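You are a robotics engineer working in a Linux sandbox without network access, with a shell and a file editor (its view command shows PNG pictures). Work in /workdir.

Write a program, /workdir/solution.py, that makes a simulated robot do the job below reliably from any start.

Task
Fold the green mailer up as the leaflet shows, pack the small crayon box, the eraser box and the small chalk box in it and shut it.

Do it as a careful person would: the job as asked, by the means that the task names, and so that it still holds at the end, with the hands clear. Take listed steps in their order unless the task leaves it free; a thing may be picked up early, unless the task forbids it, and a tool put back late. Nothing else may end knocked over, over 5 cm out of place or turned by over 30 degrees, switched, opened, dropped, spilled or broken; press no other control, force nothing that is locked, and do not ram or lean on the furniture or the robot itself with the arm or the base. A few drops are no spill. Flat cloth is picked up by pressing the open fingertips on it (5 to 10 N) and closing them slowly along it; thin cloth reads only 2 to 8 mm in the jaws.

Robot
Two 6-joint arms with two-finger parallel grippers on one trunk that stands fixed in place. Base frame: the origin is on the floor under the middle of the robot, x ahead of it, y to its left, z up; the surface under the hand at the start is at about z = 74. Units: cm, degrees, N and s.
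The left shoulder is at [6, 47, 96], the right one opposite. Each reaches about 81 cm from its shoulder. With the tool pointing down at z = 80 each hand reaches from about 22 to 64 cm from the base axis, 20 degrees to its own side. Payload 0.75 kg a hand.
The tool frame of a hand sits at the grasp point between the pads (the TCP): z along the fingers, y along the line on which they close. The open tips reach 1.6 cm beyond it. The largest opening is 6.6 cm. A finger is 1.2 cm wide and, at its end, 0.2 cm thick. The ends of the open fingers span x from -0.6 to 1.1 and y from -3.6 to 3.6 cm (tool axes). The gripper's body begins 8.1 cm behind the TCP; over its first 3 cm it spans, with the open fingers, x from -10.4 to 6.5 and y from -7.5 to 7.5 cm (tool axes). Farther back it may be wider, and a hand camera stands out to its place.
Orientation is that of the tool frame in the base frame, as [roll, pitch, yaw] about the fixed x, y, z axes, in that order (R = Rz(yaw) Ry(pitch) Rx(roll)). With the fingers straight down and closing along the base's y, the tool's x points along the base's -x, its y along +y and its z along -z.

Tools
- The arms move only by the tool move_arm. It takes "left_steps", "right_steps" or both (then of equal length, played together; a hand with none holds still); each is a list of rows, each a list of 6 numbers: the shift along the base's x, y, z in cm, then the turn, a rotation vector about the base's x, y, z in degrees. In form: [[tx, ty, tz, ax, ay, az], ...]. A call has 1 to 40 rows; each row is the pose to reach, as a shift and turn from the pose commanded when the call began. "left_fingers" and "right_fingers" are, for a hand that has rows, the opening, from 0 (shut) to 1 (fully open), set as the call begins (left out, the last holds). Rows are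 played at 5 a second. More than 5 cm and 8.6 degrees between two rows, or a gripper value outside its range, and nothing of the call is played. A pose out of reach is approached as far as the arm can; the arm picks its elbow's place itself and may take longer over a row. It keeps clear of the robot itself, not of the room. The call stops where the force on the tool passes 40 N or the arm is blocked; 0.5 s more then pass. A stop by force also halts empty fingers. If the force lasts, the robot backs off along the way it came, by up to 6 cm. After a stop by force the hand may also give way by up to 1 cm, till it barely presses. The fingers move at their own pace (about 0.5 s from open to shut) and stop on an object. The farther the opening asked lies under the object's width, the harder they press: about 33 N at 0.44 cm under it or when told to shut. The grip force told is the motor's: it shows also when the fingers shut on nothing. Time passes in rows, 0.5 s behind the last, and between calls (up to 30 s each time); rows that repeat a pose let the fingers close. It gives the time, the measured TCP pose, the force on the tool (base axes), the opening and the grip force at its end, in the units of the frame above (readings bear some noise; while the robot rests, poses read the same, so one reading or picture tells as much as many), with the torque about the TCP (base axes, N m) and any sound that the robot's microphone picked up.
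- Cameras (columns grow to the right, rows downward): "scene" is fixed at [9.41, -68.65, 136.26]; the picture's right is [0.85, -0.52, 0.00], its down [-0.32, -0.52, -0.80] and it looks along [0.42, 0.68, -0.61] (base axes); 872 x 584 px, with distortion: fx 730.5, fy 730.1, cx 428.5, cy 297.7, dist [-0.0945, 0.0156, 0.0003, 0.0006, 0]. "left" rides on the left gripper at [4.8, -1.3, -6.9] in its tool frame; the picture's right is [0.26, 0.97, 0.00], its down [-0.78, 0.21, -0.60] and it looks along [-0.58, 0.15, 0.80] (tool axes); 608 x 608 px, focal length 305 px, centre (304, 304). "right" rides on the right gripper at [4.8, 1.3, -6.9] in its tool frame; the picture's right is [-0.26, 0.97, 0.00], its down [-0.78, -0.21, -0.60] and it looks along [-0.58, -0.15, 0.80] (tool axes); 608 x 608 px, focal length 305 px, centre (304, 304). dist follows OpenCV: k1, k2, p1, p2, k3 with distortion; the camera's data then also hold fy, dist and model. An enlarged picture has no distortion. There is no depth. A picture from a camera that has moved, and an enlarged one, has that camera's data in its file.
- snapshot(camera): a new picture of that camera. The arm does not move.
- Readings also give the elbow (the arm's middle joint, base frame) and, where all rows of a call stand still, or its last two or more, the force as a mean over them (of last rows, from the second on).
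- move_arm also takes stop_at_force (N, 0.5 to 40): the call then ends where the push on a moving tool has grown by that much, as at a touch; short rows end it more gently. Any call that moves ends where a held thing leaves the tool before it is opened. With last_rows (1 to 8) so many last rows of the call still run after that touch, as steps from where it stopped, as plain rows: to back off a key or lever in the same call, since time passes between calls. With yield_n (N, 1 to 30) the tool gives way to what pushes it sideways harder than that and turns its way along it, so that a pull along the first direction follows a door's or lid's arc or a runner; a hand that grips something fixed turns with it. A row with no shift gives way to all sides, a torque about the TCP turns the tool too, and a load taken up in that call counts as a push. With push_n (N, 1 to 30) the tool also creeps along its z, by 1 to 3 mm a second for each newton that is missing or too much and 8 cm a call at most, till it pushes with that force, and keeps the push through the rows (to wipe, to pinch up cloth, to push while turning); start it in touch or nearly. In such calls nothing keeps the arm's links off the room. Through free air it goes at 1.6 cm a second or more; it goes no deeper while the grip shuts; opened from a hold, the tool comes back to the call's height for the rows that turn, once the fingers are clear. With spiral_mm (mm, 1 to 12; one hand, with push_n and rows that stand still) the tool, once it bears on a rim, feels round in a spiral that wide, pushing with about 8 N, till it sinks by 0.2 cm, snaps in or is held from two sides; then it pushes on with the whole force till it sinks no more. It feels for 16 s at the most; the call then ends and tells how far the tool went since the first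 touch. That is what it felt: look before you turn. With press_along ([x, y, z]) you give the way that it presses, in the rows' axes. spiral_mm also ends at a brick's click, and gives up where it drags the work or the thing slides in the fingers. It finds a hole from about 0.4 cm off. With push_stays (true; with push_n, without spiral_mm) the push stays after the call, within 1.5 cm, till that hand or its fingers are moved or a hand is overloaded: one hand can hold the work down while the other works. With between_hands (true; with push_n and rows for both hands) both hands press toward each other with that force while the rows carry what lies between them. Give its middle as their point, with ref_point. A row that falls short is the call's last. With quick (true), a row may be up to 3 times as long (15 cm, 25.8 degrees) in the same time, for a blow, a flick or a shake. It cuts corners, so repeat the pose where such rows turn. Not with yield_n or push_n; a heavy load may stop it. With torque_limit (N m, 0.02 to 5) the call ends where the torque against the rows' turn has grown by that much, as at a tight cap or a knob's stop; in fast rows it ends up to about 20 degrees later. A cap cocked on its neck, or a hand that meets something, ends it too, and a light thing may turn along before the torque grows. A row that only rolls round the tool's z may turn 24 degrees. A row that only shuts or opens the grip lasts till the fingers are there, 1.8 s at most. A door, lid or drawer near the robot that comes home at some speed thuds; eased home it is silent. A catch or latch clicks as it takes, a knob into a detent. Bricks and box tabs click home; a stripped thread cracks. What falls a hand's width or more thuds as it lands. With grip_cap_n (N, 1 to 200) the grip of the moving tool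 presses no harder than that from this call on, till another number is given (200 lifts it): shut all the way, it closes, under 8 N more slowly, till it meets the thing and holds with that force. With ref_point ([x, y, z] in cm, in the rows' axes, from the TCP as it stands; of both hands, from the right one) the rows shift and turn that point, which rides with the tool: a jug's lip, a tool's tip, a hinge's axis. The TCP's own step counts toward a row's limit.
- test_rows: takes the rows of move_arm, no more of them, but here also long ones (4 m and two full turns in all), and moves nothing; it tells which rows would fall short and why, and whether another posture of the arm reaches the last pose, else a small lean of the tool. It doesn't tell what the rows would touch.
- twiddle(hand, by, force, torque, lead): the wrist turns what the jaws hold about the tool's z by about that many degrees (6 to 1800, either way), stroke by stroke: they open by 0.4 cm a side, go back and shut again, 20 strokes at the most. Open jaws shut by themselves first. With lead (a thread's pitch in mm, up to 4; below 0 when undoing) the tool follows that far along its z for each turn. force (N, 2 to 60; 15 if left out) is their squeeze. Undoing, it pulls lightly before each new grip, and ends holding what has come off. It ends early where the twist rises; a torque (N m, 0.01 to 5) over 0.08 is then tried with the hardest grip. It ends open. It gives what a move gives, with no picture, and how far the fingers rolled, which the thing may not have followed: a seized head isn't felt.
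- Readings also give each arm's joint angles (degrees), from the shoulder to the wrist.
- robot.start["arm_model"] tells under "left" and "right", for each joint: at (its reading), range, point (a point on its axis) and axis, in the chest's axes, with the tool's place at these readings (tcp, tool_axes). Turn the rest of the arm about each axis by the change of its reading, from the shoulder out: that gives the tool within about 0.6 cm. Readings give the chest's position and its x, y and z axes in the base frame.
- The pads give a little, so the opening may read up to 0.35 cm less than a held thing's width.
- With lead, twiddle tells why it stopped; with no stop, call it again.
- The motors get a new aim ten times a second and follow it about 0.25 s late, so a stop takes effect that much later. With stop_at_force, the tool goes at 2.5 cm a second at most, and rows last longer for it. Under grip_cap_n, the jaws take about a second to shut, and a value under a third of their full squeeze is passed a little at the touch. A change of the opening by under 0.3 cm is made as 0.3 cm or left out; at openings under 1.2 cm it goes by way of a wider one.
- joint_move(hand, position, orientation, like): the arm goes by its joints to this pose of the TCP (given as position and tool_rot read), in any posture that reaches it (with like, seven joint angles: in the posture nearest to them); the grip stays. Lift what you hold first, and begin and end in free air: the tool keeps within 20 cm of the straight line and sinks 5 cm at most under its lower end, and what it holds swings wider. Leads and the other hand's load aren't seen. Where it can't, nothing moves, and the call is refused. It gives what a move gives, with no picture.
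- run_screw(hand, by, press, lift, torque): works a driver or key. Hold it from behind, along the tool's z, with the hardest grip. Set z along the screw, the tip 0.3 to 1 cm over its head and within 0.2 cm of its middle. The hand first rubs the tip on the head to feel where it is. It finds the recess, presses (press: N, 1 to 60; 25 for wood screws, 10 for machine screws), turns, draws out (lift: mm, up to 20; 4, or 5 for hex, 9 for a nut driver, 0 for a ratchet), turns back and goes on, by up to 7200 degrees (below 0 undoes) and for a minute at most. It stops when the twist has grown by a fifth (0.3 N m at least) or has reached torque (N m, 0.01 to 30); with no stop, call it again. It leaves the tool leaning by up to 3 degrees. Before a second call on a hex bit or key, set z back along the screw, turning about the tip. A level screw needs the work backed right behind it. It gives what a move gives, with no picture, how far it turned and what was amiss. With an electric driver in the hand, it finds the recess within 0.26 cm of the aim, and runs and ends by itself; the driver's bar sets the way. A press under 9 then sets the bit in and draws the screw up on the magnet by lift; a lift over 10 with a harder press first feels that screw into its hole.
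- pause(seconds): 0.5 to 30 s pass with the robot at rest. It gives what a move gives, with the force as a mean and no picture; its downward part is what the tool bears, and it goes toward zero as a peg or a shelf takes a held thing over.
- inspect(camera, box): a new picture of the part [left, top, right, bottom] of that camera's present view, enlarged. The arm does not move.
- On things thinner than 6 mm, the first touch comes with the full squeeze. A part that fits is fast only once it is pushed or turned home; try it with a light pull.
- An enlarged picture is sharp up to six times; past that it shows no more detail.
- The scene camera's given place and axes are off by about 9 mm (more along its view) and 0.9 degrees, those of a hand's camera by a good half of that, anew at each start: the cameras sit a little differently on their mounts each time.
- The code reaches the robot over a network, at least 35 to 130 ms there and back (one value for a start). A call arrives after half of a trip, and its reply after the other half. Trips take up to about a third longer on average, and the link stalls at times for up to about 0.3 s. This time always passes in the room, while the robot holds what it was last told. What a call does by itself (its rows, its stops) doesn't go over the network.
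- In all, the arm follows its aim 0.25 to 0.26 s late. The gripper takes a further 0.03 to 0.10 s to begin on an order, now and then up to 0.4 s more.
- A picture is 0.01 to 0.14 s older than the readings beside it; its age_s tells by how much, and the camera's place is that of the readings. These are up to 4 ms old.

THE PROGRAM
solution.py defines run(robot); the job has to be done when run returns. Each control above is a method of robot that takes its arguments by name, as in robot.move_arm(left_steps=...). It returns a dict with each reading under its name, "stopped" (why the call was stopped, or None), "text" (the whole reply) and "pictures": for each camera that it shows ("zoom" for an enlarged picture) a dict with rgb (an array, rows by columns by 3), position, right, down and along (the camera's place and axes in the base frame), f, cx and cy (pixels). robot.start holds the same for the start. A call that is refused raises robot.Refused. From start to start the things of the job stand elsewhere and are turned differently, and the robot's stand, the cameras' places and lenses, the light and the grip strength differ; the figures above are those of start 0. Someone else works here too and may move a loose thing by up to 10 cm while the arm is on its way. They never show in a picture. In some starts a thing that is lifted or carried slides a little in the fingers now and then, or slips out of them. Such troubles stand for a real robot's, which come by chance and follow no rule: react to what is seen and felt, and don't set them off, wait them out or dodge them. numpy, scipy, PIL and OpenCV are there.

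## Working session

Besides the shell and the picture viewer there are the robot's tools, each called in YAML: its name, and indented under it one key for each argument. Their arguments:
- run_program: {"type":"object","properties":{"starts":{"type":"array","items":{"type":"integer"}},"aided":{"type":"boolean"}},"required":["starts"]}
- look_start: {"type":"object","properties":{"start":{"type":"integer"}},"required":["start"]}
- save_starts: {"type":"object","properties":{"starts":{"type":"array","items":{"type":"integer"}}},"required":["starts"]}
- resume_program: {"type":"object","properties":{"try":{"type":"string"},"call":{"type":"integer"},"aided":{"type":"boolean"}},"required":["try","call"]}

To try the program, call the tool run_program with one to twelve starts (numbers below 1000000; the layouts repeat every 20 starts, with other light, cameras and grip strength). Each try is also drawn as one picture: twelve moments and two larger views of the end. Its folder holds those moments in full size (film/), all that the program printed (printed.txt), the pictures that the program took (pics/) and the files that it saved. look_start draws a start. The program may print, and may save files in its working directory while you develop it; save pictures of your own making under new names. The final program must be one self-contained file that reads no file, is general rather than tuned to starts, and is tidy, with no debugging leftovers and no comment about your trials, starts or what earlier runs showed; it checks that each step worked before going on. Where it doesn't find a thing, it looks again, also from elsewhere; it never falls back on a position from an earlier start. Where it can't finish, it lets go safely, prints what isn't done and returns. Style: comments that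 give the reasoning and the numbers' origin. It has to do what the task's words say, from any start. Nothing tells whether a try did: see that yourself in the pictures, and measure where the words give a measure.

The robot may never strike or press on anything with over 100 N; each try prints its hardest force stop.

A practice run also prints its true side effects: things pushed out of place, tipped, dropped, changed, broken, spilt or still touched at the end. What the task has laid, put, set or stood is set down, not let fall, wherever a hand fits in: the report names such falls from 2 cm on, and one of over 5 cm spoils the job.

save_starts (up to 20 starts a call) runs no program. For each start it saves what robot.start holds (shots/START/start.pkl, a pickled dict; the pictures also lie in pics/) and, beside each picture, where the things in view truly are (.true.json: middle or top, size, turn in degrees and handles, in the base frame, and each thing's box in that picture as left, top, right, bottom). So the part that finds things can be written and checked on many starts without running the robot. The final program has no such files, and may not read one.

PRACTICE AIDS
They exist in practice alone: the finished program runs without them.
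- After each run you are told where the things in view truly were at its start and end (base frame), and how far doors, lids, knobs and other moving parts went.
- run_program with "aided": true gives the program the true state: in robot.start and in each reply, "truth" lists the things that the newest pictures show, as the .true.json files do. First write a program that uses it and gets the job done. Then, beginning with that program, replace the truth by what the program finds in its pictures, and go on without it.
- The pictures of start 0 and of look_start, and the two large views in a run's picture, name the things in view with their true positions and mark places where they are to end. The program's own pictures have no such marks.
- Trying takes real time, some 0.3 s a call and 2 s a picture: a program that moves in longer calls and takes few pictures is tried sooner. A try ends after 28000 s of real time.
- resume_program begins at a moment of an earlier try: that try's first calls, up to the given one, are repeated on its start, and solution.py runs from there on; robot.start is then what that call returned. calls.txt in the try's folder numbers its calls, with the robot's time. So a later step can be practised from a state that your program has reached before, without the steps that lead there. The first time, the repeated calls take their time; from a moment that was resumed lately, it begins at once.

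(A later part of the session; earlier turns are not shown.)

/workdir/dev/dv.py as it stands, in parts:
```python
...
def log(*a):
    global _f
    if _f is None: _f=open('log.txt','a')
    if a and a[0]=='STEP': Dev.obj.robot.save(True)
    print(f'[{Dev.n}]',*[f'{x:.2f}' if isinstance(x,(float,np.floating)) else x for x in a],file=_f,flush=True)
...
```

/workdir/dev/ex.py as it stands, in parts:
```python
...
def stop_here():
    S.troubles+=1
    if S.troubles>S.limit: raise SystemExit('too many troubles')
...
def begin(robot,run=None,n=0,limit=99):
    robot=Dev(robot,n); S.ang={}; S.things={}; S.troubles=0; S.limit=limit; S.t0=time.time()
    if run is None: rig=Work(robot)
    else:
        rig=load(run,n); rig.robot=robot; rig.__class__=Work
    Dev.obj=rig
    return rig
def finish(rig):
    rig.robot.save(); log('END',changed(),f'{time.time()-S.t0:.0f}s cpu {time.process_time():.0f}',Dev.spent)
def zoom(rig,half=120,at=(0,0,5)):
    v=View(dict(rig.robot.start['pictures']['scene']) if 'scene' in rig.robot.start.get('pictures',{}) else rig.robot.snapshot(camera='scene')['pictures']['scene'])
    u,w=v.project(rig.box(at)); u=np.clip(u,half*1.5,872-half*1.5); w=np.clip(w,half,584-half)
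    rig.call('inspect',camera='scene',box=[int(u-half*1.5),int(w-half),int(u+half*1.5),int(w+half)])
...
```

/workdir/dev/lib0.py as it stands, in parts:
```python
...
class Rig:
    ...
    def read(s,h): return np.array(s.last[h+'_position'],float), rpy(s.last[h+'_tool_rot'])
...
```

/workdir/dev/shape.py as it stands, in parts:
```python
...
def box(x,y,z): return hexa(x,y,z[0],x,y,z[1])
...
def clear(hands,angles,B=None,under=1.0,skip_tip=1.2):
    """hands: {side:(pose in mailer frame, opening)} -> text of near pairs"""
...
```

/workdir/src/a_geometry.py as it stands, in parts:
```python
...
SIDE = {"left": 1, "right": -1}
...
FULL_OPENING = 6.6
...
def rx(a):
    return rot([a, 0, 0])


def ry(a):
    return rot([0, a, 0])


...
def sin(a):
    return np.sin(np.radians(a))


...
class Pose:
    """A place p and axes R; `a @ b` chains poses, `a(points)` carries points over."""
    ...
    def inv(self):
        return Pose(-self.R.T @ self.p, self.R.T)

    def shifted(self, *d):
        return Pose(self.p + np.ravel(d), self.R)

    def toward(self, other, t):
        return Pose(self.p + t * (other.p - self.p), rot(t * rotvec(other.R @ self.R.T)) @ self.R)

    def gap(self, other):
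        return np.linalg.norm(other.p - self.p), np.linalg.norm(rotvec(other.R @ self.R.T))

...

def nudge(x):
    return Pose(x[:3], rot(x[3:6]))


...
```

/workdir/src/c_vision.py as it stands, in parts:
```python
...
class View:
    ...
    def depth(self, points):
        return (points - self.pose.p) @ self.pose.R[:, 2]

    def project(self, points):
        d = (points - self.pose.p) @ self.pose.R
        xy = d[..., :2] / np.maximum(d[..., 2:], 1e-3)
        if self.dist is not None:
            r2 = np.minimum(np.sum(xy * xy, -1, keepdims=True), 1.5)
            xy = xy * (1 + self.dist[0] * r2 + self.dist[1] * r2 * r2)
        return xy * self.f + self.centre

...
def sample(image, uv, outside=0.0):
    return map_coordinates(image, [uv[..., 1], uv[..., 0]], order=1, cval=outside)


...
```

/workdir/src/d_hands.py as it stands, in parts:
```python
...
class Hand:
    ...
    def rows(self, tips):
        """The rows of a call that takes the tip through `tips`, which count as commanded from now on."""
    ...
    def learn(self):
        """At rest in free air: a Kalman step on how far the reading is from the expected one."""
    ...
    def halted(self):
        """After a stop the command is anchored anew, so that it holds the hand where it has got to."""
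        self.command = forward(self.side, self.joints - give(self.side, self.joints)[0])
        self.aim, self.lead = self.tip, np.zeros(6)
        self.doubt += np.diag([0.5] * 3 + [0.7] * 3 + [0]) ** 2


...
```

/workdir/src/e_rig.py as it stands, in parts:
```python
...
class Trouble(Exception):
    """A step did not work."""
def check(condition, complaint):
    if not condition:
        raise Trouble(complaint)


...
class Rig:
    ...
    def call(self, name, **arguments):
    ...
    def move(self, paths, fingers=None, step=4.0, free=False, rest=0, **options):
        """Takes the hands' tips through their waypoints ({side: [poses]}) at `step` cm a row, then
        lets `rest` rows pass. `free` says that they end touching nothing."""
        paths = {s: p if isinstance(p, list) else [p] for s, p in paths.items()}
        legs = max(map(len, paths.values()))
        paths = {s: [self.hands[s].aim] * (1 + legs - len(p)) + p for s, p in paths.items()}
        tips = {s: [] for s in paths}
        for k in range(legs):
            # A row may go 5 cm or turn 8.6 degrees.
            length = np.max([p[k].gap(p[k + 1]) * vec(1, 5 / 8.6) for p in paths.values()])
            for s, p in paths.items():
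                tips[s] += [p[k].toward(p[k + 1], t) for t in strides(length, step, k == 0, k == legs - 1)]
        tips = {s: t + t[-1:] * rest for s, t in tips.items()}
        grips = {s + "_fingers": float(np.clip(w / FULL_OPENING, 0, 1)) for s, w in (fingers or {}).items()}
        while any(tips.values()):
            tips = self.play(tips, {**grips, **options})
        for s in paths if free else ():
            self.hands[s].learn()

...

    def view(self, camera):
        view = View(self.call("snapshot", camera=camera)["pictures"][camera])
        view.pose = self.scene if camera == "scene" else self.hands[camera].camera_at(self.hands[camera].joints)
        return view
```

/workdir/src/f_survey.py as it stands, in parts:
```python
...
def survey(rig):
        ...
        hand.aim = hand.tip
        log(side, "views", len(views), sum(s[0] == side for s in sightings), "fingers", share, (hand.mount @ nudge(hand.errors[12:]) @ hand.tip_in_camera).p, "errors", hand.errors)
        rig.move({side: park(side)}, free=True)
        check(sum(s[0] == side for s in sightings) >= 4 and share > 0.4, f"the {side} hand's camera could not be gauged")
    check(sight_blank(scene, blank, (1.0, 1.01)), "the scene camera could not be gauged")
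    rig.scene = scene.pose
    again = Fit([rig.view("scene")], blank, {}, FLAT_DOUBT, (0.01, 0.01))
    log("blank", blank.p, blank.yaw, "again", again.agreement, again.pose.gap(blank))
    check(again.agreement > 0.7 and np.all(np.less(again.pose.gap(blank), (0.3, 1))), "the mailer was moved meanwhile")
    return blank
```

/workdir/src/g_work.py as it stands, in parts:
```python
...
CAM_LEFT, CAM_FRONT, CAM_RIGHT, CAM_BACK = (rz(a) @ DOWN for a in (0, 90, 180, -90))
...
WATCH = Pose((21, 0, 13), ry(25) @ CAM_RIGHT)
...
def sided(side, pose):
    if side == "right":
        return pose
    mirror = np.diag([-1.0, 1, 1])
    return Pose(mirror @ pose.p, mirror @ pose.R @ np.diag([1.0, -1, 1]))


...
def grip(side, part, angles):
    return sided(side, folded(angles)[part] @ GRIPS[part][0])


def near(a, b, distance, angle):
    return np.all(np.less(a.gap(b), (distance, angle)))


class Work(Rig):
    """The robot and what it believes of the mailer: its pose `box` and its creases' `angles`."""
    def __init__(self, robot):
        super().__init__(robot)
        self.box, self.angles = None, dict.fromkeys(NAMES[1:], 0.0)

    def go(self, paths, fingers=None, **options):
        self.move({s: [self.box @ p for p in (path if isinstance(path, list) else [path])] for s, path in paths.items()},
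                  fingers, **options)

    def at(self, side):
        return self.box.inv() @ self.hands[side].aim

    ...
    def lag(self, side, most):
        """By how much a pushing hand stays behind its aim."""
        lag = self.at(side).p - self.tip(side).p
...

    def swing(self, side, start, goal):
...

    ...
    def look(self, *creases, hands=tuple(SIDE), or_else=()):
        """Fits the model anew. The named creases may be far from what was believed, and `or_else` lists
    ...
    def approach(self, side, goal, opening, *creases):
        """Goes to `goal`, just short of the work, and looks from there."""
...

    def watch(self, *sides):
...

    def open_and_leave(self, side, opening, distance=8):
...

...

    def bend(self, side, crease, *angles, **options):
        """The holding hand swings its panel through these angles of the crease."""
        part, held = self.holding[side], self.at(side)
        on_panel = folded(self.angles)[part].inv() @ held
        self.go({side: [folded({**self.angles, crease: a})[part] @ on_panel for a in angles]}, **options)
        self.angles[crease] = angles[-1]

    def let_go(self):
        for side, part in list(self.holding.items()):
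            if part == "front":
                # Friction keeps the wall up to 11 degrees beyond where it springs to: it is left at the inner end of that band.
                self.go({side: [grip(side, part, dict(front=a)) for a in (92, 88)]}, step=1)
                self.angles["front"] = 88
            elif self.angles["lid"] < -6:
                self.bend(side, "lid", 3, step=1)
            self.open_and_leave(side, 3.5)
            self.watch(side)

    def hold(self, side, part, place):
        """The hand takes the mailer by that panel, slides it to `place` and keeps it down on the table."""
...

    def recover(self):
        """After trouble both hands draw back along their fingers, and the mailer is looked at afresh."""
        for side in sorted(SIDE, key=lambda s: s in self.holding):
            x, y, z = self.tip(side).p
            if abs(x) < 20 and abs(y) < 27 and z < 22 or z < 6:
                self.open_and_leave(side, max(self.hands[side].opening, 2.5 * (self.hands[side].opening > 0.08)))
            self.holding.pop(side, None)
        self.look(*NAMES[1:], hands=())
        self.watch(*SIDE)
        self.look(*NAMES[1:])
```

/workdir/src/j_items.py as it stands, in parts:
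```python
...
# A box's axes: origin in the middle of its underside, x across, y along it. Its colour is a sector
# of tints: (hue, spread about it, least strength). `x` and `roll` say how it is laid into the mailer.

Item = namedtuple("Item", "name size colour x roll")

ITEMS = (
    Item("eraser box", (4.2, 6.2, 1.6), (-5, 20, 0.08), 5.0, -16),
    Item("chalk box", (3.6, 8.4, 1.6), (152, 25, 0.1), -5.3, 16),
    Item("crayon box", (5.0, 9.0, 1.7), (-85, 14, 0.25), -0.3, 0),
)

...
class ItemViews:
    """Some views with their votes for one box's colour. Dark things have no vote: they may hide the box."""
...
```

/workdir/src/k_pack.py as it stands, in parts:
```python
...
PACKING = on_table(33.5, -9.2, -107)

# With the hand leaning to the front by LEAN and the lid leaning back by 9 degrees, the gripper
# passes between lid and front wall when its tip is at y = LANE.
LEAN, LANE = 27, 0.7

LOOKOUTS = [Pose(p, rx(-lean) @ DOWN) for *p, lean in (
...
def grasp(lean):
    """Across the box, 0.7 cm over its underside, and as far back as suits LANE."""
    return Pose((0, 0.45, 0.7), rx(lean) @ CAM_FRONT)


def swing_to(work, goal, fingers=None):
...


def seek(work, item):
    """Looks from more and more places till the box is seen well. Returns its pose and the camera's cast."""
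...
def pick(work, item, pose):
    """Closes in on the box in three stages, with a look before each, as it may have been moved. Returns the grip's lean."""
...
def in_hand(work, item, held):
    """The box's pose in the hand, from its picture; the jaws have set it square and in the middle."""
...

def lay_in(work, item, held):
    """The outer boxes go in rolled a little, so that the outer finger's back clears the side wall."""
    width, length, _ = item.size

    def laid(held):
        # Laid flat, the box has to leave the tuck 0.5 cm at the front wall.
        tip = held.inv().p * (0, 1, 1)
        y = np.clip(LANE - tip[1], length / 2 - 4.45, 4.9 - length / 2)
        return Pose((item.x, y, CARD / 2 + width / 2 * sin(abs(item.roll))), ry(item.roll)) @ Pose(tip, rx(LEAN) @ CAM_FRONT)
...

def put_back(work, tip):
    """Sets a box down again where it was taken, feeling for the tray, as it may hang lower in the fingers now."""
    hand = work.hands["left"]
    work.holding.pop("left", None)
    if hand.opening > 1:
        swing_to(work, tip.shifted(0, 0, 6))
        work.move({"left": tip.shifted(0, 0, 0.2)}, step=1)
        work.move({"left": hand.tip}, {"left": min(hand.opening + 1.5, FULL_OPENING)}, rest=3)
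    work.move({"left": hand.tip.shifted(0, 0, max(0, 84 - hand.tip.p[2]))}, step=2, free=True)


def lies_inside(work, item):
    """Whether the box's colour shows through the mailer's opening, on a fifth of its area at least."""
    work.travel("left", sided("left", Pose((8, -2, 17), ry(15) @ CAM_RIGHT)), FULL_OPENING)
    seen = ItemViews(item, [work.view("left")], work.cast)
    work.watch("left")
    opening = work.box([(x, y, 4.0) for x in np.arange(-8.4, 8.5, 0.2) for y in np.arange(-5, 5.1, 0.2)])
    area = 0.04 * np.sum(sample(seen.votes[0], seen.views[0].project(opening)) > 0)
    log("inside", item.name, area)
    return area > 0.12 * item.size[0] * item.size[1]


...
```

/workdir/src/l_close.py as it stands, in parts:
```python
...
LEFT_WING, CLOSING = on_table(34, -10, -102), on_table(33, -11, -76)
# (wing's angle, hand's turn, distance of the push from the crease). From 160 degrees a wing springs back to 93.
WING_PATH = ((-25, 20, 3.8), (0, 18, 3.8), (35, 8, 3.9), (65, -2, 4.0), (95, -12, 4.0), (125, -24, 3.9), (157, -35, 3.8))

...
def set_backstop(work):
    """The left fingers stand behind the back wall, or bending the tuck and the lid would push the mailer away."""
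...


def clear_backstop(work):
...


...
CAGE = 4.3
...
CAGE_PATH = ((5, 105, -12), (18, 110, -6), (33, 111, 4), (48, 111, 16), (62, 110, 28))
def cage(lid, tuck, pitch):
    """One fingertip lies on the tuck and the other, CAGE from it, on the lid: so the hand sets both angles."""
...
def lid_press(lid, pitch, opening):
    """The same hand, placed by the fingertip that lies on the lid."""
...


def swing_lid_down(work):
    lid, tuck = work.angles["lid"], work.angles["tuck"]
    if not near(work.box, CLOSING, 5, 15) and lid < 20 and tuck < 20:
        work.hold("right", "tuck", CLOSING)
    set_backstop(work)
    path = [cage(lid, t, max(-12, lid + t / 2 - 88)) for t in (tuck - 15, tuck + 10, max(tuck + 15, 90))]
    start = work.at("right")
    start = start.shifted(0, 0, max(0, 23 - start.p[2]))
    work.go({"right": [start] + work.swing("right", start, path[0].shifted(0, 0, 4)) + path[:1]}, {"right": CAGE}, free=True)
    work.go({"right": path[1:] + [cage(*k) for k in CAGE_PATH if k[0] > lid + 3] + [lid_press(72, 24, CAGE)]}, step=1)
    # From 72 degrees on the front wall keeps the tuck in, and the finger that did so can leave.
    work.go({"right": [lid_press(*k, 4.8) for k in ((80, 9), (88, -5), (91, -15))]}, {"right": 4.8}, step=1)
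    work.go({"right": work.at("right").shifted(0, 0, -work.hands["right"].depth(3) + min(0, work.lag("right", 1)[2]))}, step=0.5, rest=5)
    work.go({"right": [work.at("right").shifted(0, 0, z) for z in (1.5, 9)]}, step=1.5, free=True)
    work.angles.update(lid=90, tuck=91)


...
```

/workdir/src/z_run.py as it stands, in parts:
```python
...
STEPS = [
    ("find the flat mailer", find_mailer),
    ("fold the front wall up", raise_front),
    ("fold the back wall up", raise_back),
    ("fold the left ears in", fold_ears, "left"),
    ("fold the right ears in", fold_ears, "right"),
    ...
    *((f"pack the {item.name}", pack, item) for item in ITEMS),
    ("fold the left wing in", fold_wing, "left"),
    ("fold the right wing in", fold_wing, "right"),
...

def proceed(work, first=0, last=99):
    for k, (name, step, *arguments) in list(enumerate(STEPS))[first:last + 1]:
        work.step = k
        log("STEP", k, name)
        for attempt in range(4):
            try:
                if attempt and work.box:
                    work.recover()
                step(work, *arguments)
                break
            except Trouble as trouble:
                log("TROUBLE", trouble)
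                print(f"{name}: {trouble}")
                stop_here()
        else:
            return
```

```bash
cd /workdir; python3 - <<'E'
import re
def sub(f,a,b,n=1):
    s=open(f).read(); assert s.count(a)>=1,(f,a); open(f,'w').write(s.replace(a,b) if n==0 else s.replace(a,b,n))
# rig
f='src/e_rig.py'
s=open(f).read()
a=s.index('        while any(tips.values()):'); b=s.index('    def view(self, camera):')
s=s[:a]+'''        for _ in range(10):
            if any(tips.values()):
                tips = self.play(tips, {**grips, **options})
        check(not any(tips.values()), "the hands keep being stopped on their way")
        for s in paths if free else ():
            self.hands[s].learn()

    def play(self, tips, options):
        """One call of at most 40 rows; returns the tip poses that are still to do."""
        before = {s: dict(vars(self.hands[s])) for s in tips}
        try:
            reply = self.call("move_arm", **{s + "_steps": self.hands[s].rows(t[:40]) for s, t in tips.items()}, **options)
        except Trouble:
            for s in tips:
                vars(self.hands[s]).update(before[s])
            raise
        stopped, count = reply["stopped"], len(next(iter(tips.values())))
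        short = re.search(r"\\(row (\\d+):.*?short by ([\\d.]+) cm and ([\\d.]+) degrees", reply["text"])
        if not stopped and not short:
            return {s: t[40:] for s, t in tips.items()}
        ways = {s: tips.get(s, [self.hands[s].aim] * count) for s in (SIDE if stopped else tips)}
        for s in ways:
            self.hands[s].halted()
        if stopped:
            # Card that slides off a pushing finger counts as a lost load too: both hands then take up their ways again.
            lost = re.search(r"row (\\d+) \\((\\w+) hand\\): the held thing left", stopped)
            check(lost and lost[2] not in self.holding, stopped)
            done = int(lost[1]) - 1
        else:
            # A row that falls short ends the call. If little is missing, the hands go on with the rows beyond it.
            check(float(short[2]) < 1.5 and float(short[3]) < 8, "a pose is out of reach")
            done = last = int(short[1]) - 1
            while done < count and all(near(t[done], t[last], 1.5, 4) for t in ways.values()):
                done += 1
        return {s: [self.hands[s].aim.toward(t[done], k) for k in (0.33, 0.67)] + t[done:] for s, t in ways.items() if done < count}

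'''+s[b:]
open(f,'w').write(s)
sub('src/g_work.py','''def near(a, b, distance, angle):
    return np.all(np.less(a.gap(b), (distance, angle)))


''','')
sub('src/a_geometry.py','''def nudge(x):''','''def near(a, b, distance, angle):
    return np.all(np.less(a.gap(b), (distance, angle)))


def nudge(x):''')
sub('src/f_survey.py','np.all(np.less(again.pose.gap(blank), (0.3, 1)))','near(again.pose, blank, 0.3, 1)')
sub('src/g_work.py','''            elif self.angles["lid"] < -6:
                self.bend(side, "lid", 3, step=1)
''','')
s=open('src/g_work.py').read()
a=s.index('    def bend(self'); b=s.index('    def let_go(self)')
s=s[:a]+s[b:]
a=s.index('    def recover(self)')
s=s[:a]+'''    def withdraw(self):
        """Both hands let go of the mailer and draw back along their fingers, the holding one last."""
        for side in sorted(SIDE, key=lambda s: s in self.holding):
            x, y, z = self.tip(side).p
            if abs(x) < 20 and abs(y) < 27 and z < 22 or z < 6:
                self.open_and_leave(side, max(self.hands[side].opening, 2.5 * (self.hands[side].opening > 0.08)))
            self.holding.pop(side, None)

    def recover(self):
        """After trouble the hands get clear, and the mailer is looked at afresh."""
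        self.withdraw()
        self.look(*NAMES[1:], hands=())
        self.watch(*SIDE)
        self.look(*NAMES[1:])
'''
s=s.replace('''        self.box, self.angles = None, dict.fromkeys(NAMES[1:], 0.0)
''','''        self.box, self.angles = None, dict.fromkeys(NAMES[1:], 0.0)
        self.cast = np.zeros(2)
''')
open('src/g_work.py','w').write(s)
# items
sub('src/j_items.py','''of tints: (hue, spread about it, least strength). `x` and `roll` say how it is laid into the mailer.

Item = namedtuple("Item", "name size colour x roll")

ITEMS = (
    Item("eraser box", (4.2, 6.2, 1.6), (-5, 20, 0.08), 5.0, -16),
    Item("chalk box", (3.6, 8.4, 1.6), (152, 25, 0.1), -5.3, 16),
    Item("crayon box", (5.0, 9.0, 1.7), (-85, 14, 0.25), -0.3, 0),
)''','''of tints: (hue, spread about it, least strength). The last three say how it is laid into the mailer:
# where, rolled by how much (so that the outer finger's back clears the side wall), and how high its
# middle is let go (the last one before the fingers would wedge its neighbours apart).

Item = namedtuple("Item", "name size colour x roll height")

ITEMS = (
    Item("eraser box", (4.2, 6.2, 1.6), (-5, 20, 0.08), 4.8, -14, 0.65),
    Item("chalk box", (3.6, 8.4, 1.6), (152, 25, 0.1), -5.2, 14, 0.6),
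    Item("crayon box", (5.0, 9.0, 1.7), (-85, 14, 0.25), -0.35, 0, 0.6),
)''')
f='src/k_pack.py'
sub(f,'''# With the hand leaning to the front by LEAN and the lid leaning back by 9 degrees, the gripper
# passes between lid and front wall when its tip is at y = LANE.
LEAN, LANE = 27, 0.7
''','''# Leaning to the front by LEAN, the gripper fits between lid and front wall when its tip is at y = LANE.
LEAN, LANE = 29, 0.6

# The way in from the left, and the place from which the hand's camera sees the whole bottom.
BESIDE = Pose((-21, -3, 9), rx(LEAN + 7) @ CAM_FRONT)
OVER = Pose((-1.5, 0.3, 9), rx(LEAN + 4) @ CAM_FRONT)
''')
sub(f,'Pose((0, 0.45, 0.7)','Pose((0, 0.25, 0.7)')
s=open(f).read()
a=s.index('def lay_in('); b=s.index('def put_back(')
s=s[:a]+'''def raised(pose, height):
    """Higher up the hand leans more, so that the gripper's bracket passes in front of the tuck's edge."""
    return Pose(pose.p + (0, 0, height), rx(min(height, 7)) @ pose.R)


def leave_mailer(work):
    tip = work.at("left")
    if tip.p[0] > -12:
        up = Pose((np.clip(tip.p[0], -4.3, 4.3), tip.p[1] - 0.2, max(tip.p[2], 9)), tip.R)
        work.go({"left": [up, Pose((*BESIDE.p[:2], up.p[2]), BESIDE.R)]}, step=2, free=True)


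def lay_in(work, item, held):
    width, length, _ = item.size

    def laid(held):
        # Laid flat, the box has to leave the tuck 0.7 cm at the front wall.
        tip = held.inv().p * (0, 1, 1)
        y = np.clip(LANE - tip[1], length / 2 - 4.3, 4.9 - length / 2)
        return Pose((item.x, y, item.height), ry(item.roll)) @ Pose(tip, rx(LEAN) @ CAM_FRONT)

    def pitch(held):
        return np.degrees(np.arcsin((rx(LEAN) @ CAM_FRONT @ held.R)[2, 1]))

    over = 7.2 + length / 2 * sin(abs(pitch(held) + 7))
    beside = Pose((*BESIDE.p[:2], laid(held).p[2] + over), BESIDE.R)
    swing_to(work, work.box @ beside)
    if not near(work.box, PACKING, 1.0, 3):
        work.hold("right", "lid", PACKING)
        work.look(hands=())
    try:
        work.go({"left": [beside, raised(laid(held), over).shifted(0, -0.3, 0)]}, free=True)
        held = in_hand(work, item, held)
        goal = laid(held)
        check(abs(goal.p[1] - LANE) < 0.7 and goal.p[2] < 2.8 and abs(pitch(held)) < 35, f"the {item.name} has slid in the fingers")
        work.go({"left": [raised(goal, z) for z in (over - 0.5, 3)]}, step=1.5)
        check(work.lag("left", 3)[2] > -1, f"the {item.name} caught on the rim")
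        work.go({"left": goal.shifted(work.lag("left", 0.5) * (1, 1, 0))}, step=1)
        del work.holding["left"]
        work.go({"left": work.at("left").shifted(0, 0, max(0, -0.1 - work.lag("left", 2)[2]))}, {"left": width + 0.4}, rest=3)
    finally:
        leave_mailer(work)


'''+s[b:]
a=s.index('def lies_inside(')
s=s[:a]+'''def look_inside(work):
    """For each box, the places (a 1 mm grid at the height of their tops) where the mailer's inside shows its colour."""
    swing_to(work, work.box @ BESIDE, {"left": FULL_OPENING})
    work.go({"left": OVER}, free=True)
    view = work.view("left")
    leave_mailer(work)
    grid = np.mgrid[-8.4:8.45:0.1, -5:5.05:0.1, 1.75:2].reshape(3, -1).T
    uv = view.project(work.box(grid))
    return {item: grid[sample(ItemViews(item, [view], work.cast).votes[0], uv) > 0.5] for item in ITEMS}


def take(work, item, pose):
    # The gripper needs 15 cm between the box and the tip of the lid's left wing.
    short = 15 - np.linalg.norm((pose.p - work.box((-13.1, 6, 0)))[:2])
    if short > 0:
        work.hold("right", "lid", PACKING.shifted(0, -min(short + 1.5, 14), 0))
    tip, lean = pick(work, item, pose)
    try:
        check(abs(work.hands["left"].opening - item.size[0]) < 0.5, f"the fingers missed the {item.name}")
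        work.move({"left": tip.shifted(0, 0, 6)}, step=2, free=True)
        lay_in(work, item, grasp(lean).inv())
    except Trouble:
        put_back(work, tip)
        raise


def pack(work, item):
    """A box that is found nowhere outside may have fallen into the mailer at an earlier attempt."""
    work.hold("right", "lid", PACKING)
    work.approach("left", sided("left", WATCH), FULL_OPENING)
    pose = seek(work, item)
    if pose is not None:
        take(work, item, pose)
    tops = look_inside(work)
    log("inside", [(i.name, len(t), np.percentile(t[:, 0], (1, 99)) if len(t) else 0) for i, t in tops.items()])
    check(len(tops[item]) > 8 * item.size[0] * item.size[1], f"the {item.name} is not in the mailer")


def make_room(work):
    """The wings come down as far in as x = 7.4. A box that lies beyond is slid inward under a pressing fingertip."""
    hand = work.hands["left"]
    for _ in range(3):
        work.hold("right", "lid", PACKING)
        tops = [t for t in look_inside(work).values() if len(t) > 100]
        edge, top = max(((e, t) for t in tops for e in np.percentile(t[:, 0], (1, 99))), key=lambda k: abs(k[0]), default=(0, None))
        log("room", edge)
        if abs(edge) < 7.4:
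            return
        x, y, _ = top.mean(0)
        touch = Pose((np.clip(x, -6, 6), np.clip(y, 0, LANE), 1.75), rx(LEAN) @ CAM_FRONT)
        work.go({"left": [raised(touch, z) for z in (7, 1)]}, {"left": 0}, step=2, free=True)
        pressed = touch.shifted(0, 0, -hand.depth(6) - 0.1)
        work.go({"left": [pressed, pressed.shifted(np.sign(edge) * 6.4 - edge, 0.5, 0)]}, step=0.7, rest=2)
        work.go({"left": work.tip("left").shifted(0, 0, 1)}, step=1)
        leave_mailer(work)
'''
open(f,'w').write(s)
f='src/l_close.py'
sub(f,'''    if not near(work.box, CLOSING, 5, 15) and lid < 20 and tuck < 20:
        work.hold("right", "tuck", CLOSING)
''','')
s=open(f).read()
a=s.index('def swing_lid_down(')
s=s[:a]+'''def come_from_above(work, goal, opening):
    start = work.at("right")
    start = start.shifted(0, 0, max(0, 23 - start.p[2]))
    work.go({"right": [start] + work.swing("right", start, goal.shifted(0, 0, 4)) + [goal]}, {"right": opening}, free=True)


def swing_lid_down(work):
    lid, tuck = work.angles["lid"], work.angles["tuck"]
    set_backstop(work)
    if lid < 65:
        path = [cage(lid, t, max(-12, lid + t / 2 - 88)) for t in (tuck - 15, tuck + 10, max(tuck + 15, 90))]
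        come_from_above(work, path[0], CAGE)
        work.go({"right": path[1:] + [cage(*k) for k in CAGE_PATH if k[0] > lid + 3] + [lid_press(72, 24, CAGE)]}, step=1)
    else:
        come_from_above(work, lid_press(55, 9, 4.8), 4.8)
    # From 72 degrees on the front wall keeps the tuck in, and the finger that did so can leave.
    work.go({"right": [lid_press(*k, 4.8) for k in ((80, 9), (88, -5), (91, -15))]}, {"right": 4.8}, step=1)
    work.go({"right": work.at("right").shifted(0, 0, -work.hands["right"].depth(5))}, step=0.5, rest=5)
    work.go({"right": [work.at("right").shifted(0, 0, z) for z in (1.5, 9)]}, step=1.5, free=True)
    work.angles.update(lid=90, tuck=91)
    clear_backstop(work)


def shut_lid(work):
    for _ in range(3):
        if work.angles["lid"] < 84:
            swing_lid_down(work)
        work.watch(*SIDE)
        work.call("pause", seconds=5)
        work.look("lid", or_else=[dict(lid=45, tuck=70)])
        if work.angles["lid"] >= 84:
            return
    raise Trouble("the lid does not stay shut")
'''
s=s.replace('(157, -35, 3.8)','(138, -28, 3.8)')
open(f,'w').write(s)
f='src/z_run.py'
sub(f,'''    ("fold the left wing in"''','''    ("leave the wings room beside the boxes", make_room),
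    ("fold the left wing in"''')
s=open(f).read()
a=s.index('def proceed(')
s=s[:a]+'''def attempt(work, name, step, *arguments):
    """Each step first looks at what is left of it, so it can be begun again after trouble."""
    for again in range(4):
        try:
            if again and work.box:
                work.recover()
            step(work, *arguments)
            return True
        except (Trouble, np.linalg.LinAlgError) as trouble:
            log("TROUBLE", trouble)
            print(f"Trouble at '{name}': {trouble}")
            stop_here()
    return False


def give_up(work, steps):
    try:
        if work.box:
            work.withdraw()
        work.move({s: hand.tip.shifted(0, 0, max(0, 98 - hand.tip.p[2])) for s, hand in work.hands.items()}, step=2)
    except Trouble as trouble:
        print("The hands may not be clear:", trouble)
    print("Not done:", "; ".join(name for name, *_ in steps))


def run(robot):
    work = Work(robot)
    for k, step in enumerate(STEPS):
        if not attempt(work, *step):
            return give_up(work, STEPS[k:])
    print("The mailer is folded, packed and shut.")
'''
open(f,'w').write(s)
s=open('dev/ex.py').read()
s+='''def proceed(work,first=0,last=99):
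    for k,step in list(enumerate(STEPS))[first:last+1]:
        work.step=k; log('STEP',k,step[0])
        if not attempt(work,*step): return give_up(work,STEPS[k:])
'''
open('dev/ex.py','w').write(s)
E
cat > /tmp/c1.py <<'E'
from shape import *
from k_pack import *
A=dict(front=90,back=90,lid=0)
for e in 'LR': A.update({'earF'+e:90,'earB'+e:90,'outer'+e:90,'top'+e:90,'inner'+e:90})
for it in ITEMS:
    tip=grasp(LEAN).p
    goal=Pose((it.x,LANE-tip[1],it.height),ry(it.roll))@Pose(tip,rx(LEAN)@CAM_FRONT)
    for z in (0,1.5,3,5,7.7):
        print(it.name,z,clear({'left':(raised(goal,z),it.size[0]+(0.4 if z==0 else 0)),'right':(grip('right','lid',A),0.2)},A,PACKING,0.9))
    for t in (0.3,0.6,1):
        up=Pose((np.clip(goal.p[0],-4.3,4.3),goal.p[1]-.2,9),goal.R)
        print('  out',t,clear({'left':(goal.toward(up,t),it.size[0]+.4)},A,PACKING,0.9))
print(clear({'left':(OVER,6.6)},A,PACKING,1.5),'|',clear({'left':(BESIDE,6.6)},A,PACKING,1.5))
for x in (-6,6): print(clear({'left':(Pose((x,0.6,1.75),rx(LEAN)@CAM_FRONT),0)},A,PACKING,1))
E
dev/py /tmp/c1.py
```

```text
eraser box 0 l.f-1-earFR:0.8 l.f-1-topR:0.3 l.f-1-innerR:0.3 l.f+1-front:0.3 l.c+1-front:0.0 l.rail-front:0.8 l.d405-lid:0.4 l.d405-tuck:0.4 r.f-1-lid:0.1 r.f-1-wingR:0.1 r.c-1-wingR:0.7 r.f+1-lid:0.1 r.f+1-wingR:0.1 r.c+1-wingR:0.7
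eraser box 1.5 l.f-1-topR:0.9 l.f-1-innerR:0.8 l.f+1-front:0.6 l.c+1-front:0.7 l.d405-tuck:0.8 r.f-1-lid:0.1 r.f-1-wingR:0.1 r.c-1-wingR:0.7 r.f+1-lid:0.1 r.f+1-wingR:0.1 r.c+1-wingR:0.7 hands:4.0
eraser box 3 r.f-1-lid:0.1 r.f-1-wingR:0.1 r.c-1-wingR:0.7 r.f+1-lid:0.1 r.f+1-wingR:0.1 r.c+1-wingR:0.7 hands:3.9
eraser box 5 r.f-1-lid:0.1 r.f-1-wingR:0.1 r.c-1-wingR:0.7 r.f+1-lid:0.1 r.f+1-wingR:0.1 r.c+1-wingR:0.7 hands:3.9
eraser box 7.7 r.f-1-lid:0.1 r.f-1-wingR:0.1 r.c-1-wingR:0.7 r.f+1-lid:0.1 r.f+1-wingR:0.1 r.c+1-wingR:0.7 hands:3.6
  out 0.3 l.d405-tuck:0.5
  out 0.6 l.d405-tuck:0.5
  out 1 
chalk box 0 l.f-1-front:0.3 l.c-1-front:0.1 l.f+1-earFL:0.6 l.f+1-outerL:0.8 l.f+1-topL:0.2 l.f+1-innerL:0.2 l.rail-front:0.7 l.d405-lid:0.4 l.d405-tuck:0.4 r.f-1-lid:0.1 r.f-1-wingR:0.1 r.c-1-wingR:0.7 r.f+1-lid:0.1 r.f+1-wingR:0.1 r.c+1-wingR:0.7
chalk box 1.5 l.f-1-front:0.6 l.c-1-front:0.7 l.f+1-topL:0.7 l.f+1-innerL:0.7 l.d405-tuck:0.8 r.f-1-lid:0.1 r.f-1-wingR:0.1 r.c-1-wingR:0.7 r.f+1-lid:0.1 r.f+1-wingR:0.1 r.c+1-wingR:0.7
chalk box 3 r.f-1-lid:0.1 r.f-1-wingR:0.1 r.c-1-wingR:0.7 r.f+1-lid:0.1 r.f+1-wingR:0.1 r.c+1-wingR:0.7
chalk box 5 r.f-1-lid:0.1 r.f-1-wingR:0.1 r.c-1-wingR:0.7 r.f+1-lid:0.1 r.f+1-wingR:0.1 r.c+1-wingR:0.7
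chalk box 7.7 r.f-1-lid:0.1 r.f-1-wingR:0.1 r.c-1-wingR:0.7 r.f+1-lid:0.1 r.f+1-wingR:0.1 r.c+1-wingR:0.7
  out 0.3 l.d405-tuck:0.5
  out 0.6 l.d405-tuck:0.5
  out 1 
crayon box 0 l.f-1-front:0.6 l.c-1-front:0.8 l.f+1-front:0.6 l.c+1-front:0.8 l.d405-tuck:0.4 r.f-1-lid:0.1 r.f-1-wingR:0.1 r.c-1-wingR:0.7 r.f+1-lid:0.1 r.f+1-wingR:0.1 r.c+1-wingR:0.7
crayon box 1.5 l.d405-tuck:0.8 r.f-1-lid:0.1 r.f-1-wingR:0.1 r.c-1-wingR:0.7 r.f+1-lid:0.1 r.f+1-wingR:0.1 r.c+1-wingR:0.7
crayon box 3 r.f-1-lid:0.1 r.f-1-wingR:0.1 r.c-1-wingR:0.7 r.f+1-lid:0.1 r.f+1-wingR:0.1 r.c+1-wingR:0.7
crayon box 5 r.f-1-lid:0.1 r.f-1-wingR:0.1 r.c-1-wingR:0.7 r.f+1-lid:0.1 r.f+1-wingR:0.1 r.c+1-wingR:0.7
crayon box 7.7 r.f-1-lid:0.1 r.f-1-wingR:0.1 r.c-1-wingR:0.7 r.f+1-lid:0.1 r.f+1-wingR:0.1 r.c+1-wingR:0.7
  out 0.3 l.d405-tuck:0.5
  out 0.6 l.d405-tuck:0.7
  out 1 
 | 
l.f-1-front:0.9 l.f+1-front:0.9 l.f+1-earFL:0.4 l.f+1-outerL:0.5 l.f+1-topL:-0.1 l.f+1-innerL:-0.1 l.c+1-topL:0.9 l.d405-tuck:0.4
l.f-1-front:0.9 l.f-1-earFR:0.4 l.f-1-outerR:0.5 l.f-1-topR:-0.1 l.f-1-innerR:-0.1 l.c-1-topR:0.9 l.f+1-front:0.9 l.d405-tuck:0.4 l REACH d61 q[ 80.  11. -25.  74.  61.]
```

```bash
cd /workdir; cat > dev/ed.py <<'E'
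def sub(f,a,b,n=1):
    f='/workdir/'+f
    s=open(f).read(); assert s.count(a)>=1,(f,a); open(f,'w').write(s.replace(a,b) if n==0 else s.replace(a,b,n))
def between(f,a,b,new):
    f='/workdir/'+f
    s=open(f).read(); i=s.index(a); j=s.index(b,i) if b else len(s); open(f,'w').write(s[:i]+new+s[j:])
E
cat > /tmp/e.py <<'E'
from ed import *
f='src/k_pack.py'
sub(f,'''        up = Pose((np.clip(tip.p[0], -4.3, 4.3), tip.p[1] - 0.2, max(tip.p[2], 9)), tip.R)
''','''        up = raised(tip, max(0, 9 - tip.p[2])).shifted(np.clip(tip.p[0], -4.3, 4.3) - tip.p[0], 0, 0)
''')
sub(f,'''        touch = Pose((np.clip(x, -6, 6), np.clip(y, 0, LANE), 1.75), rx(LEAN) @ CAM_FRONT)
''','''        touch = Pose((np.clip(x, -6, 6), np.clip(y, 0, LANE), 1.75), ry(-14 * np.sign(edge)) @ rx(LEAN) @ CAM_FRONT)
''')
sub('src/j_items.py','-14, 0.65','-14, 0.85'); sub('src/j_items.py','14, 0.6)','14, 0.8)')
E
dev/py /tmp/e.py
cat > solution.py <<'E'
import sys; sys.path.insert(0,'/workdir/dev')
from ex import *
def run(robot):
    work=begin(robot,'064',340,limit=1)
    try: proceed(work,7)
    except SystemExit: pass
    zoom(work,80); finish(work)
E
python3 -c "
import sys; sys.path.insert(0,'/workdir'); import solution"
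```

```text
(no output)
```

resume_program:
  try: "064_start10"
  call: 340
  aided: true

```text
start 10: the program ran to its end; ended at 1153 s after 210 calls; force stops 2, the hardest at 42 N; side effects: kit mailer lid is still touched; kit mailer flap is still touched; picture: runs/065_start10/film.png
truly, at the start (base frame, cm): green mailer middle [29.9, -20.5, 74.1], turned -75.0 degrees; small crayon box middle [41.5, 9.4, 75.2], turned -133.0 degrees; green mailer inside top [30.2, -20.4, 74.3], turned -75.0 degrees; eraser box middle [35.6, 15.6, 75.2], turned -133.0 degrees; small chalk box middle [30.1, 21.4, 75.2], turned -133.0 degrees; supply tray middle [35.6, 15.6, 74.5], turned -136.0 degrees; green mailer back wall middle [37.7, -18.5, 74.1], turned to -0.0 degrees (shut 90.0, open 0.0); green mailer right back ear middle [40.3, -29.4, 74.1], turned to 0.0 degrees (shut 90.0, open 0.0); green mailer right outer wall middle [32.9, -32.4, 74.1], turned to -0.0 degrees (shut 90.0, open 0.0); green mailer lid middle [45.3, -16.5, 74.1], turned to -0.0 degrees (shut 90.0, open 0.0); green mailer right lid wing middle [47.9, -26.5, 74.1], turned to 0.0 degrees (shut 90.0, open 0.0); green mailer front wall middle [22.1, -22.5, 74.1], turned to 0.0 degrees (shut 90.0, open 0.0); green mailer right wall top middle [33.7, -35.5, 74.1], turned to -0.0 degrees (shut 90.0, open 0.0); green mailer left back ear middle [34.7, -7.6, 74.1], turned to 0.0 degrees (shut 90.0, open 0.0); green mailer right front ear middle [25.0, -33.4, 74.1], turned to -0.0 degrees (shut 90.0, open 0.0); green mailer left outer wall middle [26.8, -8.7, 74.1], turned to -0.0 degrees (shut 90.0, open 0.0)
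truly, at the end (base frame, cm): green mailer middle [27.4, -13.4, 74.3], turned -72.0 degrees; small crayon box middle [27.9, -13.2, 75.3], turned 18.0 degrees; eraser box middle [30.6, -18.9, 75.2], turned 19.0 degrees; small chalk box middle [26.5, -8.0, 75.2], turned 18.0 degrees; green mailer tuck flap middle [28.4, -13.1, 89.0], turned to 95.4 degrees (shut 90.0, open 0.0); green mailer lid middle [31.6, -12.0, 84.8], turned to 13.6 degrees (shut 90.0, open 0.0); green mailer left inner wall middle [24.8, -5.1, 77.2], turned to 84.3 degrees (shut 90.0, open 0.0); green mailer left lid wing middle [27.0, -4.3, 84.5], turned to 75.7 degrees (shut 90.0, open 0.0); green mailer left wall top middle [24.8, -4.8, 80.0], turned to 95.0 degrees (shut 90.0, open 0.0); green mailer left outer wall middle [24.6, -4.5, 77.2], turned to 89.5 degrees (shut 90.0, open 0.0); green mailer right lid wing middle [32.2, -20.6, 84.5], turned to 86.8 degrees (shut 90.0, open 0.0); green mailer left front ear middle [22.0, -5.7, 77.1], turned to 89.4 degrees (shut 90.0, open 0.0); green mailer front wall middle [22.6, -14.9, 77.3], turned to 89.9 degrees (shut 90.0, open 0.0); supply tray middle [35.6, 15.6, 74.5], turned -136.0 degrees; mailer leaflet middle [69.8, -27.2, 87.3], turned -98.0 degrees
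truly, parts that move: green mailer back wall turns from 90 (shut) to 0 (open) degrees: -0 at the start, -0 to 91.3 on the way, 89 at the end; green mailer right back ear turns from 90 (shut) to 0 (open) degrees: 0 at the start, 0 to 89.4 on the way, 89.4 at the end; green mailer right outer wall turns from 90 (shut) to 0 (open) degrees: -0 at the start, -0 to 89.5 on the way, 89.5 at the end; green mailer lid turns from 90 (shut) to 0 (open) degrees: -0 at the start, -12.6 to 24.5 on the way, 13.6 at the end; green mailer right lid wing turns from 90 (shut) to 0 (open) degrees: 0 at the start, 0 to 150 on the way, 86.8 at the end; green mailer front wall turns from 90 (shut) to 0 (open) degrees: 0 at the start, 0 to 89.9 on the way, 89.9 at the end; green mailer right wall top turns from 90 (shut) to 0 (open) degrees: -0 at the start, -0 to 86.9 on the way, 86.3 at the end; green mailer left back ear turns from 90 (shut) to 0 (open) degrees: 0 at the start, 0 to 89.5 on the way, 89.4 at the end
Trouble at 'shut the lid': stopped in row 20 (right hand): the force on the tool passed its limit at 41 N (the readings are from after the stop); the commanded pose is now the measured one
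Trouble at 'shut the lid': stopped in row 18 (right hand): the force on the tool passed its limit at 42 N (the readings are from after the stop); the commanded pose is now the measured one
```

```bash
cd /workdir; dev/lg 180 | grep -v "pick \|swing_to\|hold:\|seek" | sed 's/ crayon([^)]*) eraser([^)]*) chalk([^)]*)$//' | cut -c1-175
```

```text
065_start10
[340] STEP 7 pack the eraser box
[342] pack:167 front=89 back=90
[344] LOOK pack:167 2 540 0.95 moved [-0.2 0] -0 off [0.35 -0.42] -0.5 {}
[355] pick:69 l e[0 -0.1 -0] F[-1 -2 1] w4.11 
[356] take:157 eraser(35.6,15.7,81.2,-134,0)
[359] LOOK lay_in:112 1 226 0.75 moved [0.1 0.9] 0 off [1.32 -0.61] -0.2 {'earFL': (82, 89)}
[360] lay_in:114 eraser(32.7,-13.6,83.4,-16,14)
[361] in hand [0 -0.1 0.22] [-0.81 0.17 -0.05] 0.98
[362] lay_in:118 l e[0.2 -0.1 0.1] F[-7 -6 2] w4.11 eraser(32.9,-13.9,78.9,-17,13)
[363] lay_in:120 l e[0.7 -0.6 0.4] F[-6 -7 4] w4.11 eraser(32.4,-14.1,76.2,-17,13)
[364] lay_in:122 l e[0.5 -0.6 -0] F[3 -0 -3] w4.62 mailer(33.7,-9.1,74.1,-108,0) eraser(32.5,-14.2,75.1,-19,0)
[369] inside [('eraser box', 1343, array([2.6, 7.1])), ('chalk box', 4, array([5.3, 5.6])), ('crayon box', 16, array([-6.39, -3.11]))]
[369] STEP 8 pack the chalk box
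[373] LOOK pack:167 2 550 0.95 moved [-0.1 -0.8] -1 off [0.41 -0.48] -0.9 {}
[383] pick:69 l e[-0.1 -0.1 -0.1] F[0 -0 1] w3.52 
[384] take:157 chalk(30.1,21.4,81.3,-133,0)
[386] lay_in:114 chalk(33.6,-3.9,83.5,-17,16)
[387] in hand [-0.01 0.15 0.08] [-0.49 0.43 0.53] 0.99
[388] lay_in:118 l e[0.3 0 0.1] F[-6 -4 0] w3.5 chalk(34.0,-4.2,78.9,-17,14)
[389] lay_in:120 l e[0.3 -0.3 0.1] F[-6 -6 2] w3.5 chalk(33.8,-3.9,75.9,-17,14)
[390] lay_in:122 l e[0.4 -0.2 0.1] F[-7 -6 2] w4.01 chalk(33.9,-3.8,75.1,-18,0)
[395] inside [('eraser box', 1470, array([2.7, 7.2])), ('chalk box', 1019, array([-6.7, -3.2])), ('crayon box', 8, array([-7.41, 6]))]
[395] STEP 9 pack the crayon box
[398] LOOK pack:167 2 539 0.96 moved [0.1 -0.4] -0 off [0.43 -0.43] -0.9 {}
[409] pick:69 l e[0 -0.2 -0.2] F[-1 -0 3] w4.95 
[410] take:157 crayon(41.7,9.3,81.5,-133,0)
[413] LOOK lay_in:112 1 200 0.94 moved [0.2 0.1] 0 off [0.46 -0.49] -0.8 {'earFL': (80, 89)}
[414] lay_in:114 crayon(33.1,-8.6,83.4,-16,6)
[415] in hand [-0.01 -0.1 0.2] [0.67 -0.11 -0] 0.99
[416] lay_in:118 l e[0.1 0 0.1] F[-4 -3 1] w4.95 crayon(33.5,-8.9,78.7,-16,3)
[417] lay_in:120 l e[0.3 -0.1 0.1] F[-8 -5 1] w4.95 crayon(33.4,-8.9,75.7,-16,1)
[418] lay_in:122 l e[0.3 -0.1 0.1] F[-5 -4 1] w5.44
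[423] inside [('eraser box', 1602, array([-1.3, 7.6])), ('chalk box', 1323, array([-7.3, -3.8])), ('crayon box', 2307, array([-2.9, 2.2]))]
[423] STEP 10 leave the wings room beside the boxes
[427] room 7.60
[429] make_room:190 l e[1.1 -0.5 1] F[8 3 0] w0.0 
[430] make_room:191 l e[-0.1 -0 -0.1] F[0 0 -4] w0.0 
[435] room 7.60
[437] make_room:190 l e[1 -0.5 1] F[9 4 -0] w0.0 
[438] make_room:191 l e[-0 -0 -0.1] F[-0 -0 -3] w0.0 
[443] room 7.50
[445] make_room:190 l e[1 -0.4 1] F[8 4 0] w0.0 
[446] make_room:191 l e[-0.1 0 -0.1] F[-1 -1 -4] w0.0 
[447] STEP 11 fold the left wing in
[448] open_and_leave:108 r e[-0.1 0.1 0.1] F[2 -1 2] w3.49 
[456] shut_on_card:113 r e[-0 0.1 -0.1] F[0 0 -0] w0.19 
[461] LOOK fold_wing:28 2 395 0.95 moved [0 -0.3] -1 off [0.48 -0.45] -1.4 {'topL': (86, 94), 'wingL': (1, 0)}
[463] fold_wing:32 l e[-0.4 0.7 0.2] F[2 8 -3] w0.0 lid=-3 wingL=14 mailer(32.5,-9.6,74.1,-98,0)
[464] fold_wing:34 l e[-0.8 1.1 0.4] F[1 7 -0] w0.0 wingL=50
[465] fold_wing:34 l e[-0.2 0.4 0.2] F[2 5 -2] w0.0 wingL=100 mailer(32.9,-9.6,74.2,-100,0)
[466] fold_wing:34 l e[-0 -0 0.2] F[-4 -4 0] w0.0 tuck=3 wingL=124 chalk(34.5,-4.4,75.1,-12,0)
[467] fold_wing:34 l e[0.1 0 0.2] F[-5 -5 1] w0.0 wingL=137 crayon(33.3,-9.4,75.2,-11,0)
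[468] fold_wing:35 l e[0.2 -0.1 0.3] F[3 3 -2] w0.0 mailer(33.3,-9.5,74.2,-101,0)
[469] fold_wing:37 wingL=78
[472] LOOK fold_wing:28 2 366 0.96 moved [0.1 0.1] 0 off [0.4 -0.44] -1.2 {'topL': (86, 94), 'wingL': (81, 78)}
[472] STEP 12 fold the right wing in
[473] open_and_leave:108 r e[0 0.1 -0] F[1 -2 2] w3.49 
[481] shut_on_card:113 l e[0 0 0] F[-1 -2 1] w0.19 eraser(32.9,-15.5,75.1,-12,0) chalk(34.9,-4.4,75.1,-13,0)
[486] LOOK fold_wing:28 2 287 0.96 moved [0.2 0.7] 0 off [0.37 -0.62] -0.7 {'topL': (86, 94), 'wingR': (-3, 0)}
[488] fold_wing:32 r e[0.4 0.3 -0.1] F[3 6 -2] w0.0 wingR=17 mailer(32.9,-10.5,74.1,-77,0) crayon(32.9,-10.4,75.1,14,0) eraser(35.0,-16.1,75.1,13,0)
[489] fold_wing:34 r e[0.7 0.4 -0.1] F[2 5 -0] w0.0 wingR=52 chalk(32.0,-5.2,75.1,12,0)
[490] fold_wing:34 r e[0.4 0.1 -0.1] F[1 4 -2] w0.0 wingR=102
[491] fold_wing:34 r e[0.1 -0.1 -0.1] F[0 3 -2] w0.0 wingR=136 eraser(35.1,-16.2,75.1,15,0)
[492] fold_wing:34 r e[-0.1 -0.2 -0.1] F[3 -5 1] w0.0 wingR=150 mailer(32.9,-10.5,74.1,-75,0) chalk(32.0,-5.3,75.1,14,0)
[493] fold_wing:35 r e[0 -0 -0.1] F[1 -4 -0] w0.0 crayon(33.0,-10.4,75.1,16,0)
[494] fold_wing:37 wingR=87
[497] LOOK fold_wing:28 2 323 0.96 moved [0 -0.3] 1 off [0.44 -0.62] -0.1 {'topL': (85, 94), 'wingR': (90, 87)}
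[497] STEP 13 fold the tuck
[498] open_and_leave:108 l e[0 0 -0] F[3 2 -3] w3.49 
[506] shut_on_card:113 r e[-0.1 0 -0] F[-0 2 1] w0.19 
[510] LOOK fold_tuck:63 2 364 0.98 moved [0.1 0] -0 off [0.61 -0.41] -0.1 {'earFL': (81, 89), 'topL': (85, 94)}
[512] set_backstop:50 l e[-0 0.1 -0.2] F[7 5 -4] w0.0 
[514] fold_tuck:66 r e[-0.3 -0.2 0.3] F[1 -6 7] w0.2 lid=9 tuck=97 mailer(33.9,-10.2,74.2,-71,0) crayon(33.9,-10.1,75.2,19,0) eraser(36.5,-15.7,75.1,19,0) chalk(32.5,-5.1,75.1
[515] fold_tuck:67 r e[-0.2 0 -0] F[1 1 -0] w0.19 lid=4 tuck=65 eraser(36.1,-15.9,75.1,18,0)
[516] open_and_leave:108 r e[-0 0.1 0.2] F[0 -3 1] w1.97 tuck=56
[519] LOOK fold_tuck:70 2 418 0.89 moved [-0.1 0.4] 2 off [0.32 -0.43] -0.7 {'topL': (84, 94)}
[519] STEP 14 shut the lid
[520] come_from_above:97 mailer(33.5,-10.4,74.1,-72,0)
[521] swing_lid_down:106 r e[-0.1 1.1 1.2] F[2 -0 6] w4.45 lid=24 tuck=118 mailer(30.4,-11.3,74.1,-73,0) crayon(30.6,-11.2,75.1,18,0) eraser(33.2,-16.8,75.1,18,0) chalk(29.3,-
[522] swing_lid_down:110 r e[0.1 0.9 0.9] F[2 -2 6] w4.85 lid=-13 tuck=93 mailer(28.2,-12.1,74.2,-72,0) crayon(28.5,-12.0,75.1,18,0) eraser(31.2,-17.6,75.1,19,0) chalk(27.1,-6
[523] STOPPED stopped in row 4 (right hand): the held thing left the tool; the commanded pose is now the measured one
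[524] swing_lid_down:111 r e[0.1 1 1.1] F[1 3 17] w4.79 
[525] swing_lid_down:112 lid=-4 tuck=48 mailer(26.2,-12.4,74.2,-73,0)
[527] watch:103 tuck=52 mailer(27.4,-13.5,74.1,-72,0)
[531] LOOK shut_lid:123 3 608 0.93 [560, 547] moved [1.3 -6.7] -2 off [0.52 -0.53] -2.3 {'lid': (-2, -2), 'tuck': (91, 52), 'topL': (84, 95), 'innerL': (93, 84)}
[533] set_backstop:50 l e[-0 0 -0.1] F[7 3 -4] w0.0 
[534] come_from_above:97 tuck=64
[535] STOPPED stopped in row 20 (right hand): the force on the tool passed its limit at 41 N (the readings are from after the stop); the commanded pose is now the measured one
[535] swing_lid_down:106 r e[0 0 0] F[2 -2 1] w4.3 lid=1 tuck=87
[535] TROUBLE stopped in row 20 (right hand): the force on the tool passed its limit at 41 N (the readings are from after the stop); the commanded pose is now the measured one
[536] open_and_leave:108 l e[0 0 0] F[-1 -1 0] w0.0 
[538] open_and_leave:108 r e[-0 0.2 0.2] F[3 -4 1] w4.27 tuck=70
[539] open_and_leave:109 tuck=67
[540] LOOK recover:156 1 107 0.95 moved [-0.3 0.7] 1 off [1.13 -0.18] -1.6 {'front': (82, 90), 'back': (92, 90), 'lid': (3, 1), 'tuck': (91, 67), 'topL': (82, 95), 'innerL': (
[544] LOOK recover:158 3 514 0.90 moved [0 -0.6] 1 off [0.53 -0.38] -0.8 {'lid': (2, 1), 'tuck': (86, 67), 'topL': (77, 95), 'innerL': (94, 84), 'topR': (79, 86)}
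[546] set_backstop:50 l e[0 0 -0.2] F[7 3 -4] w0.0 
[547] come_from_above:97 tuck=72
[548] STOPPED stopped in row 18 (right hand): the force on the tool passed its limit at 42 N (the readings are from after the stop); the commanded pose is now the measured one
[548] swing_lid_down:106 r e[0 0 0] F[1 -2 4] w4.28 lid=18 tuck=94 mailer(27.5,-13.4,74.6,-72,5) crayon(28.0,-13.2,75.5,18,5) eraser(30.6,-18.9,75.4,19,5) chalk(26.6,-8.0,75.5
[548] TROUBLE stopped in row 18 (right hand): the force on the tool passed its limit at 42 N (the readings are from after the stop); the commanded pose is now the measured one
[550] END lid=14 mailer(27.4,-13.4,74.3,-72,2) crayon(27.9,-13.2,75.3,18,2) chalk(26.5,-8.0,75.2,18,2) 596s cpu 14 {'move_arm': array([150 , 513.02]), 'snapshot': array([58 , 
```

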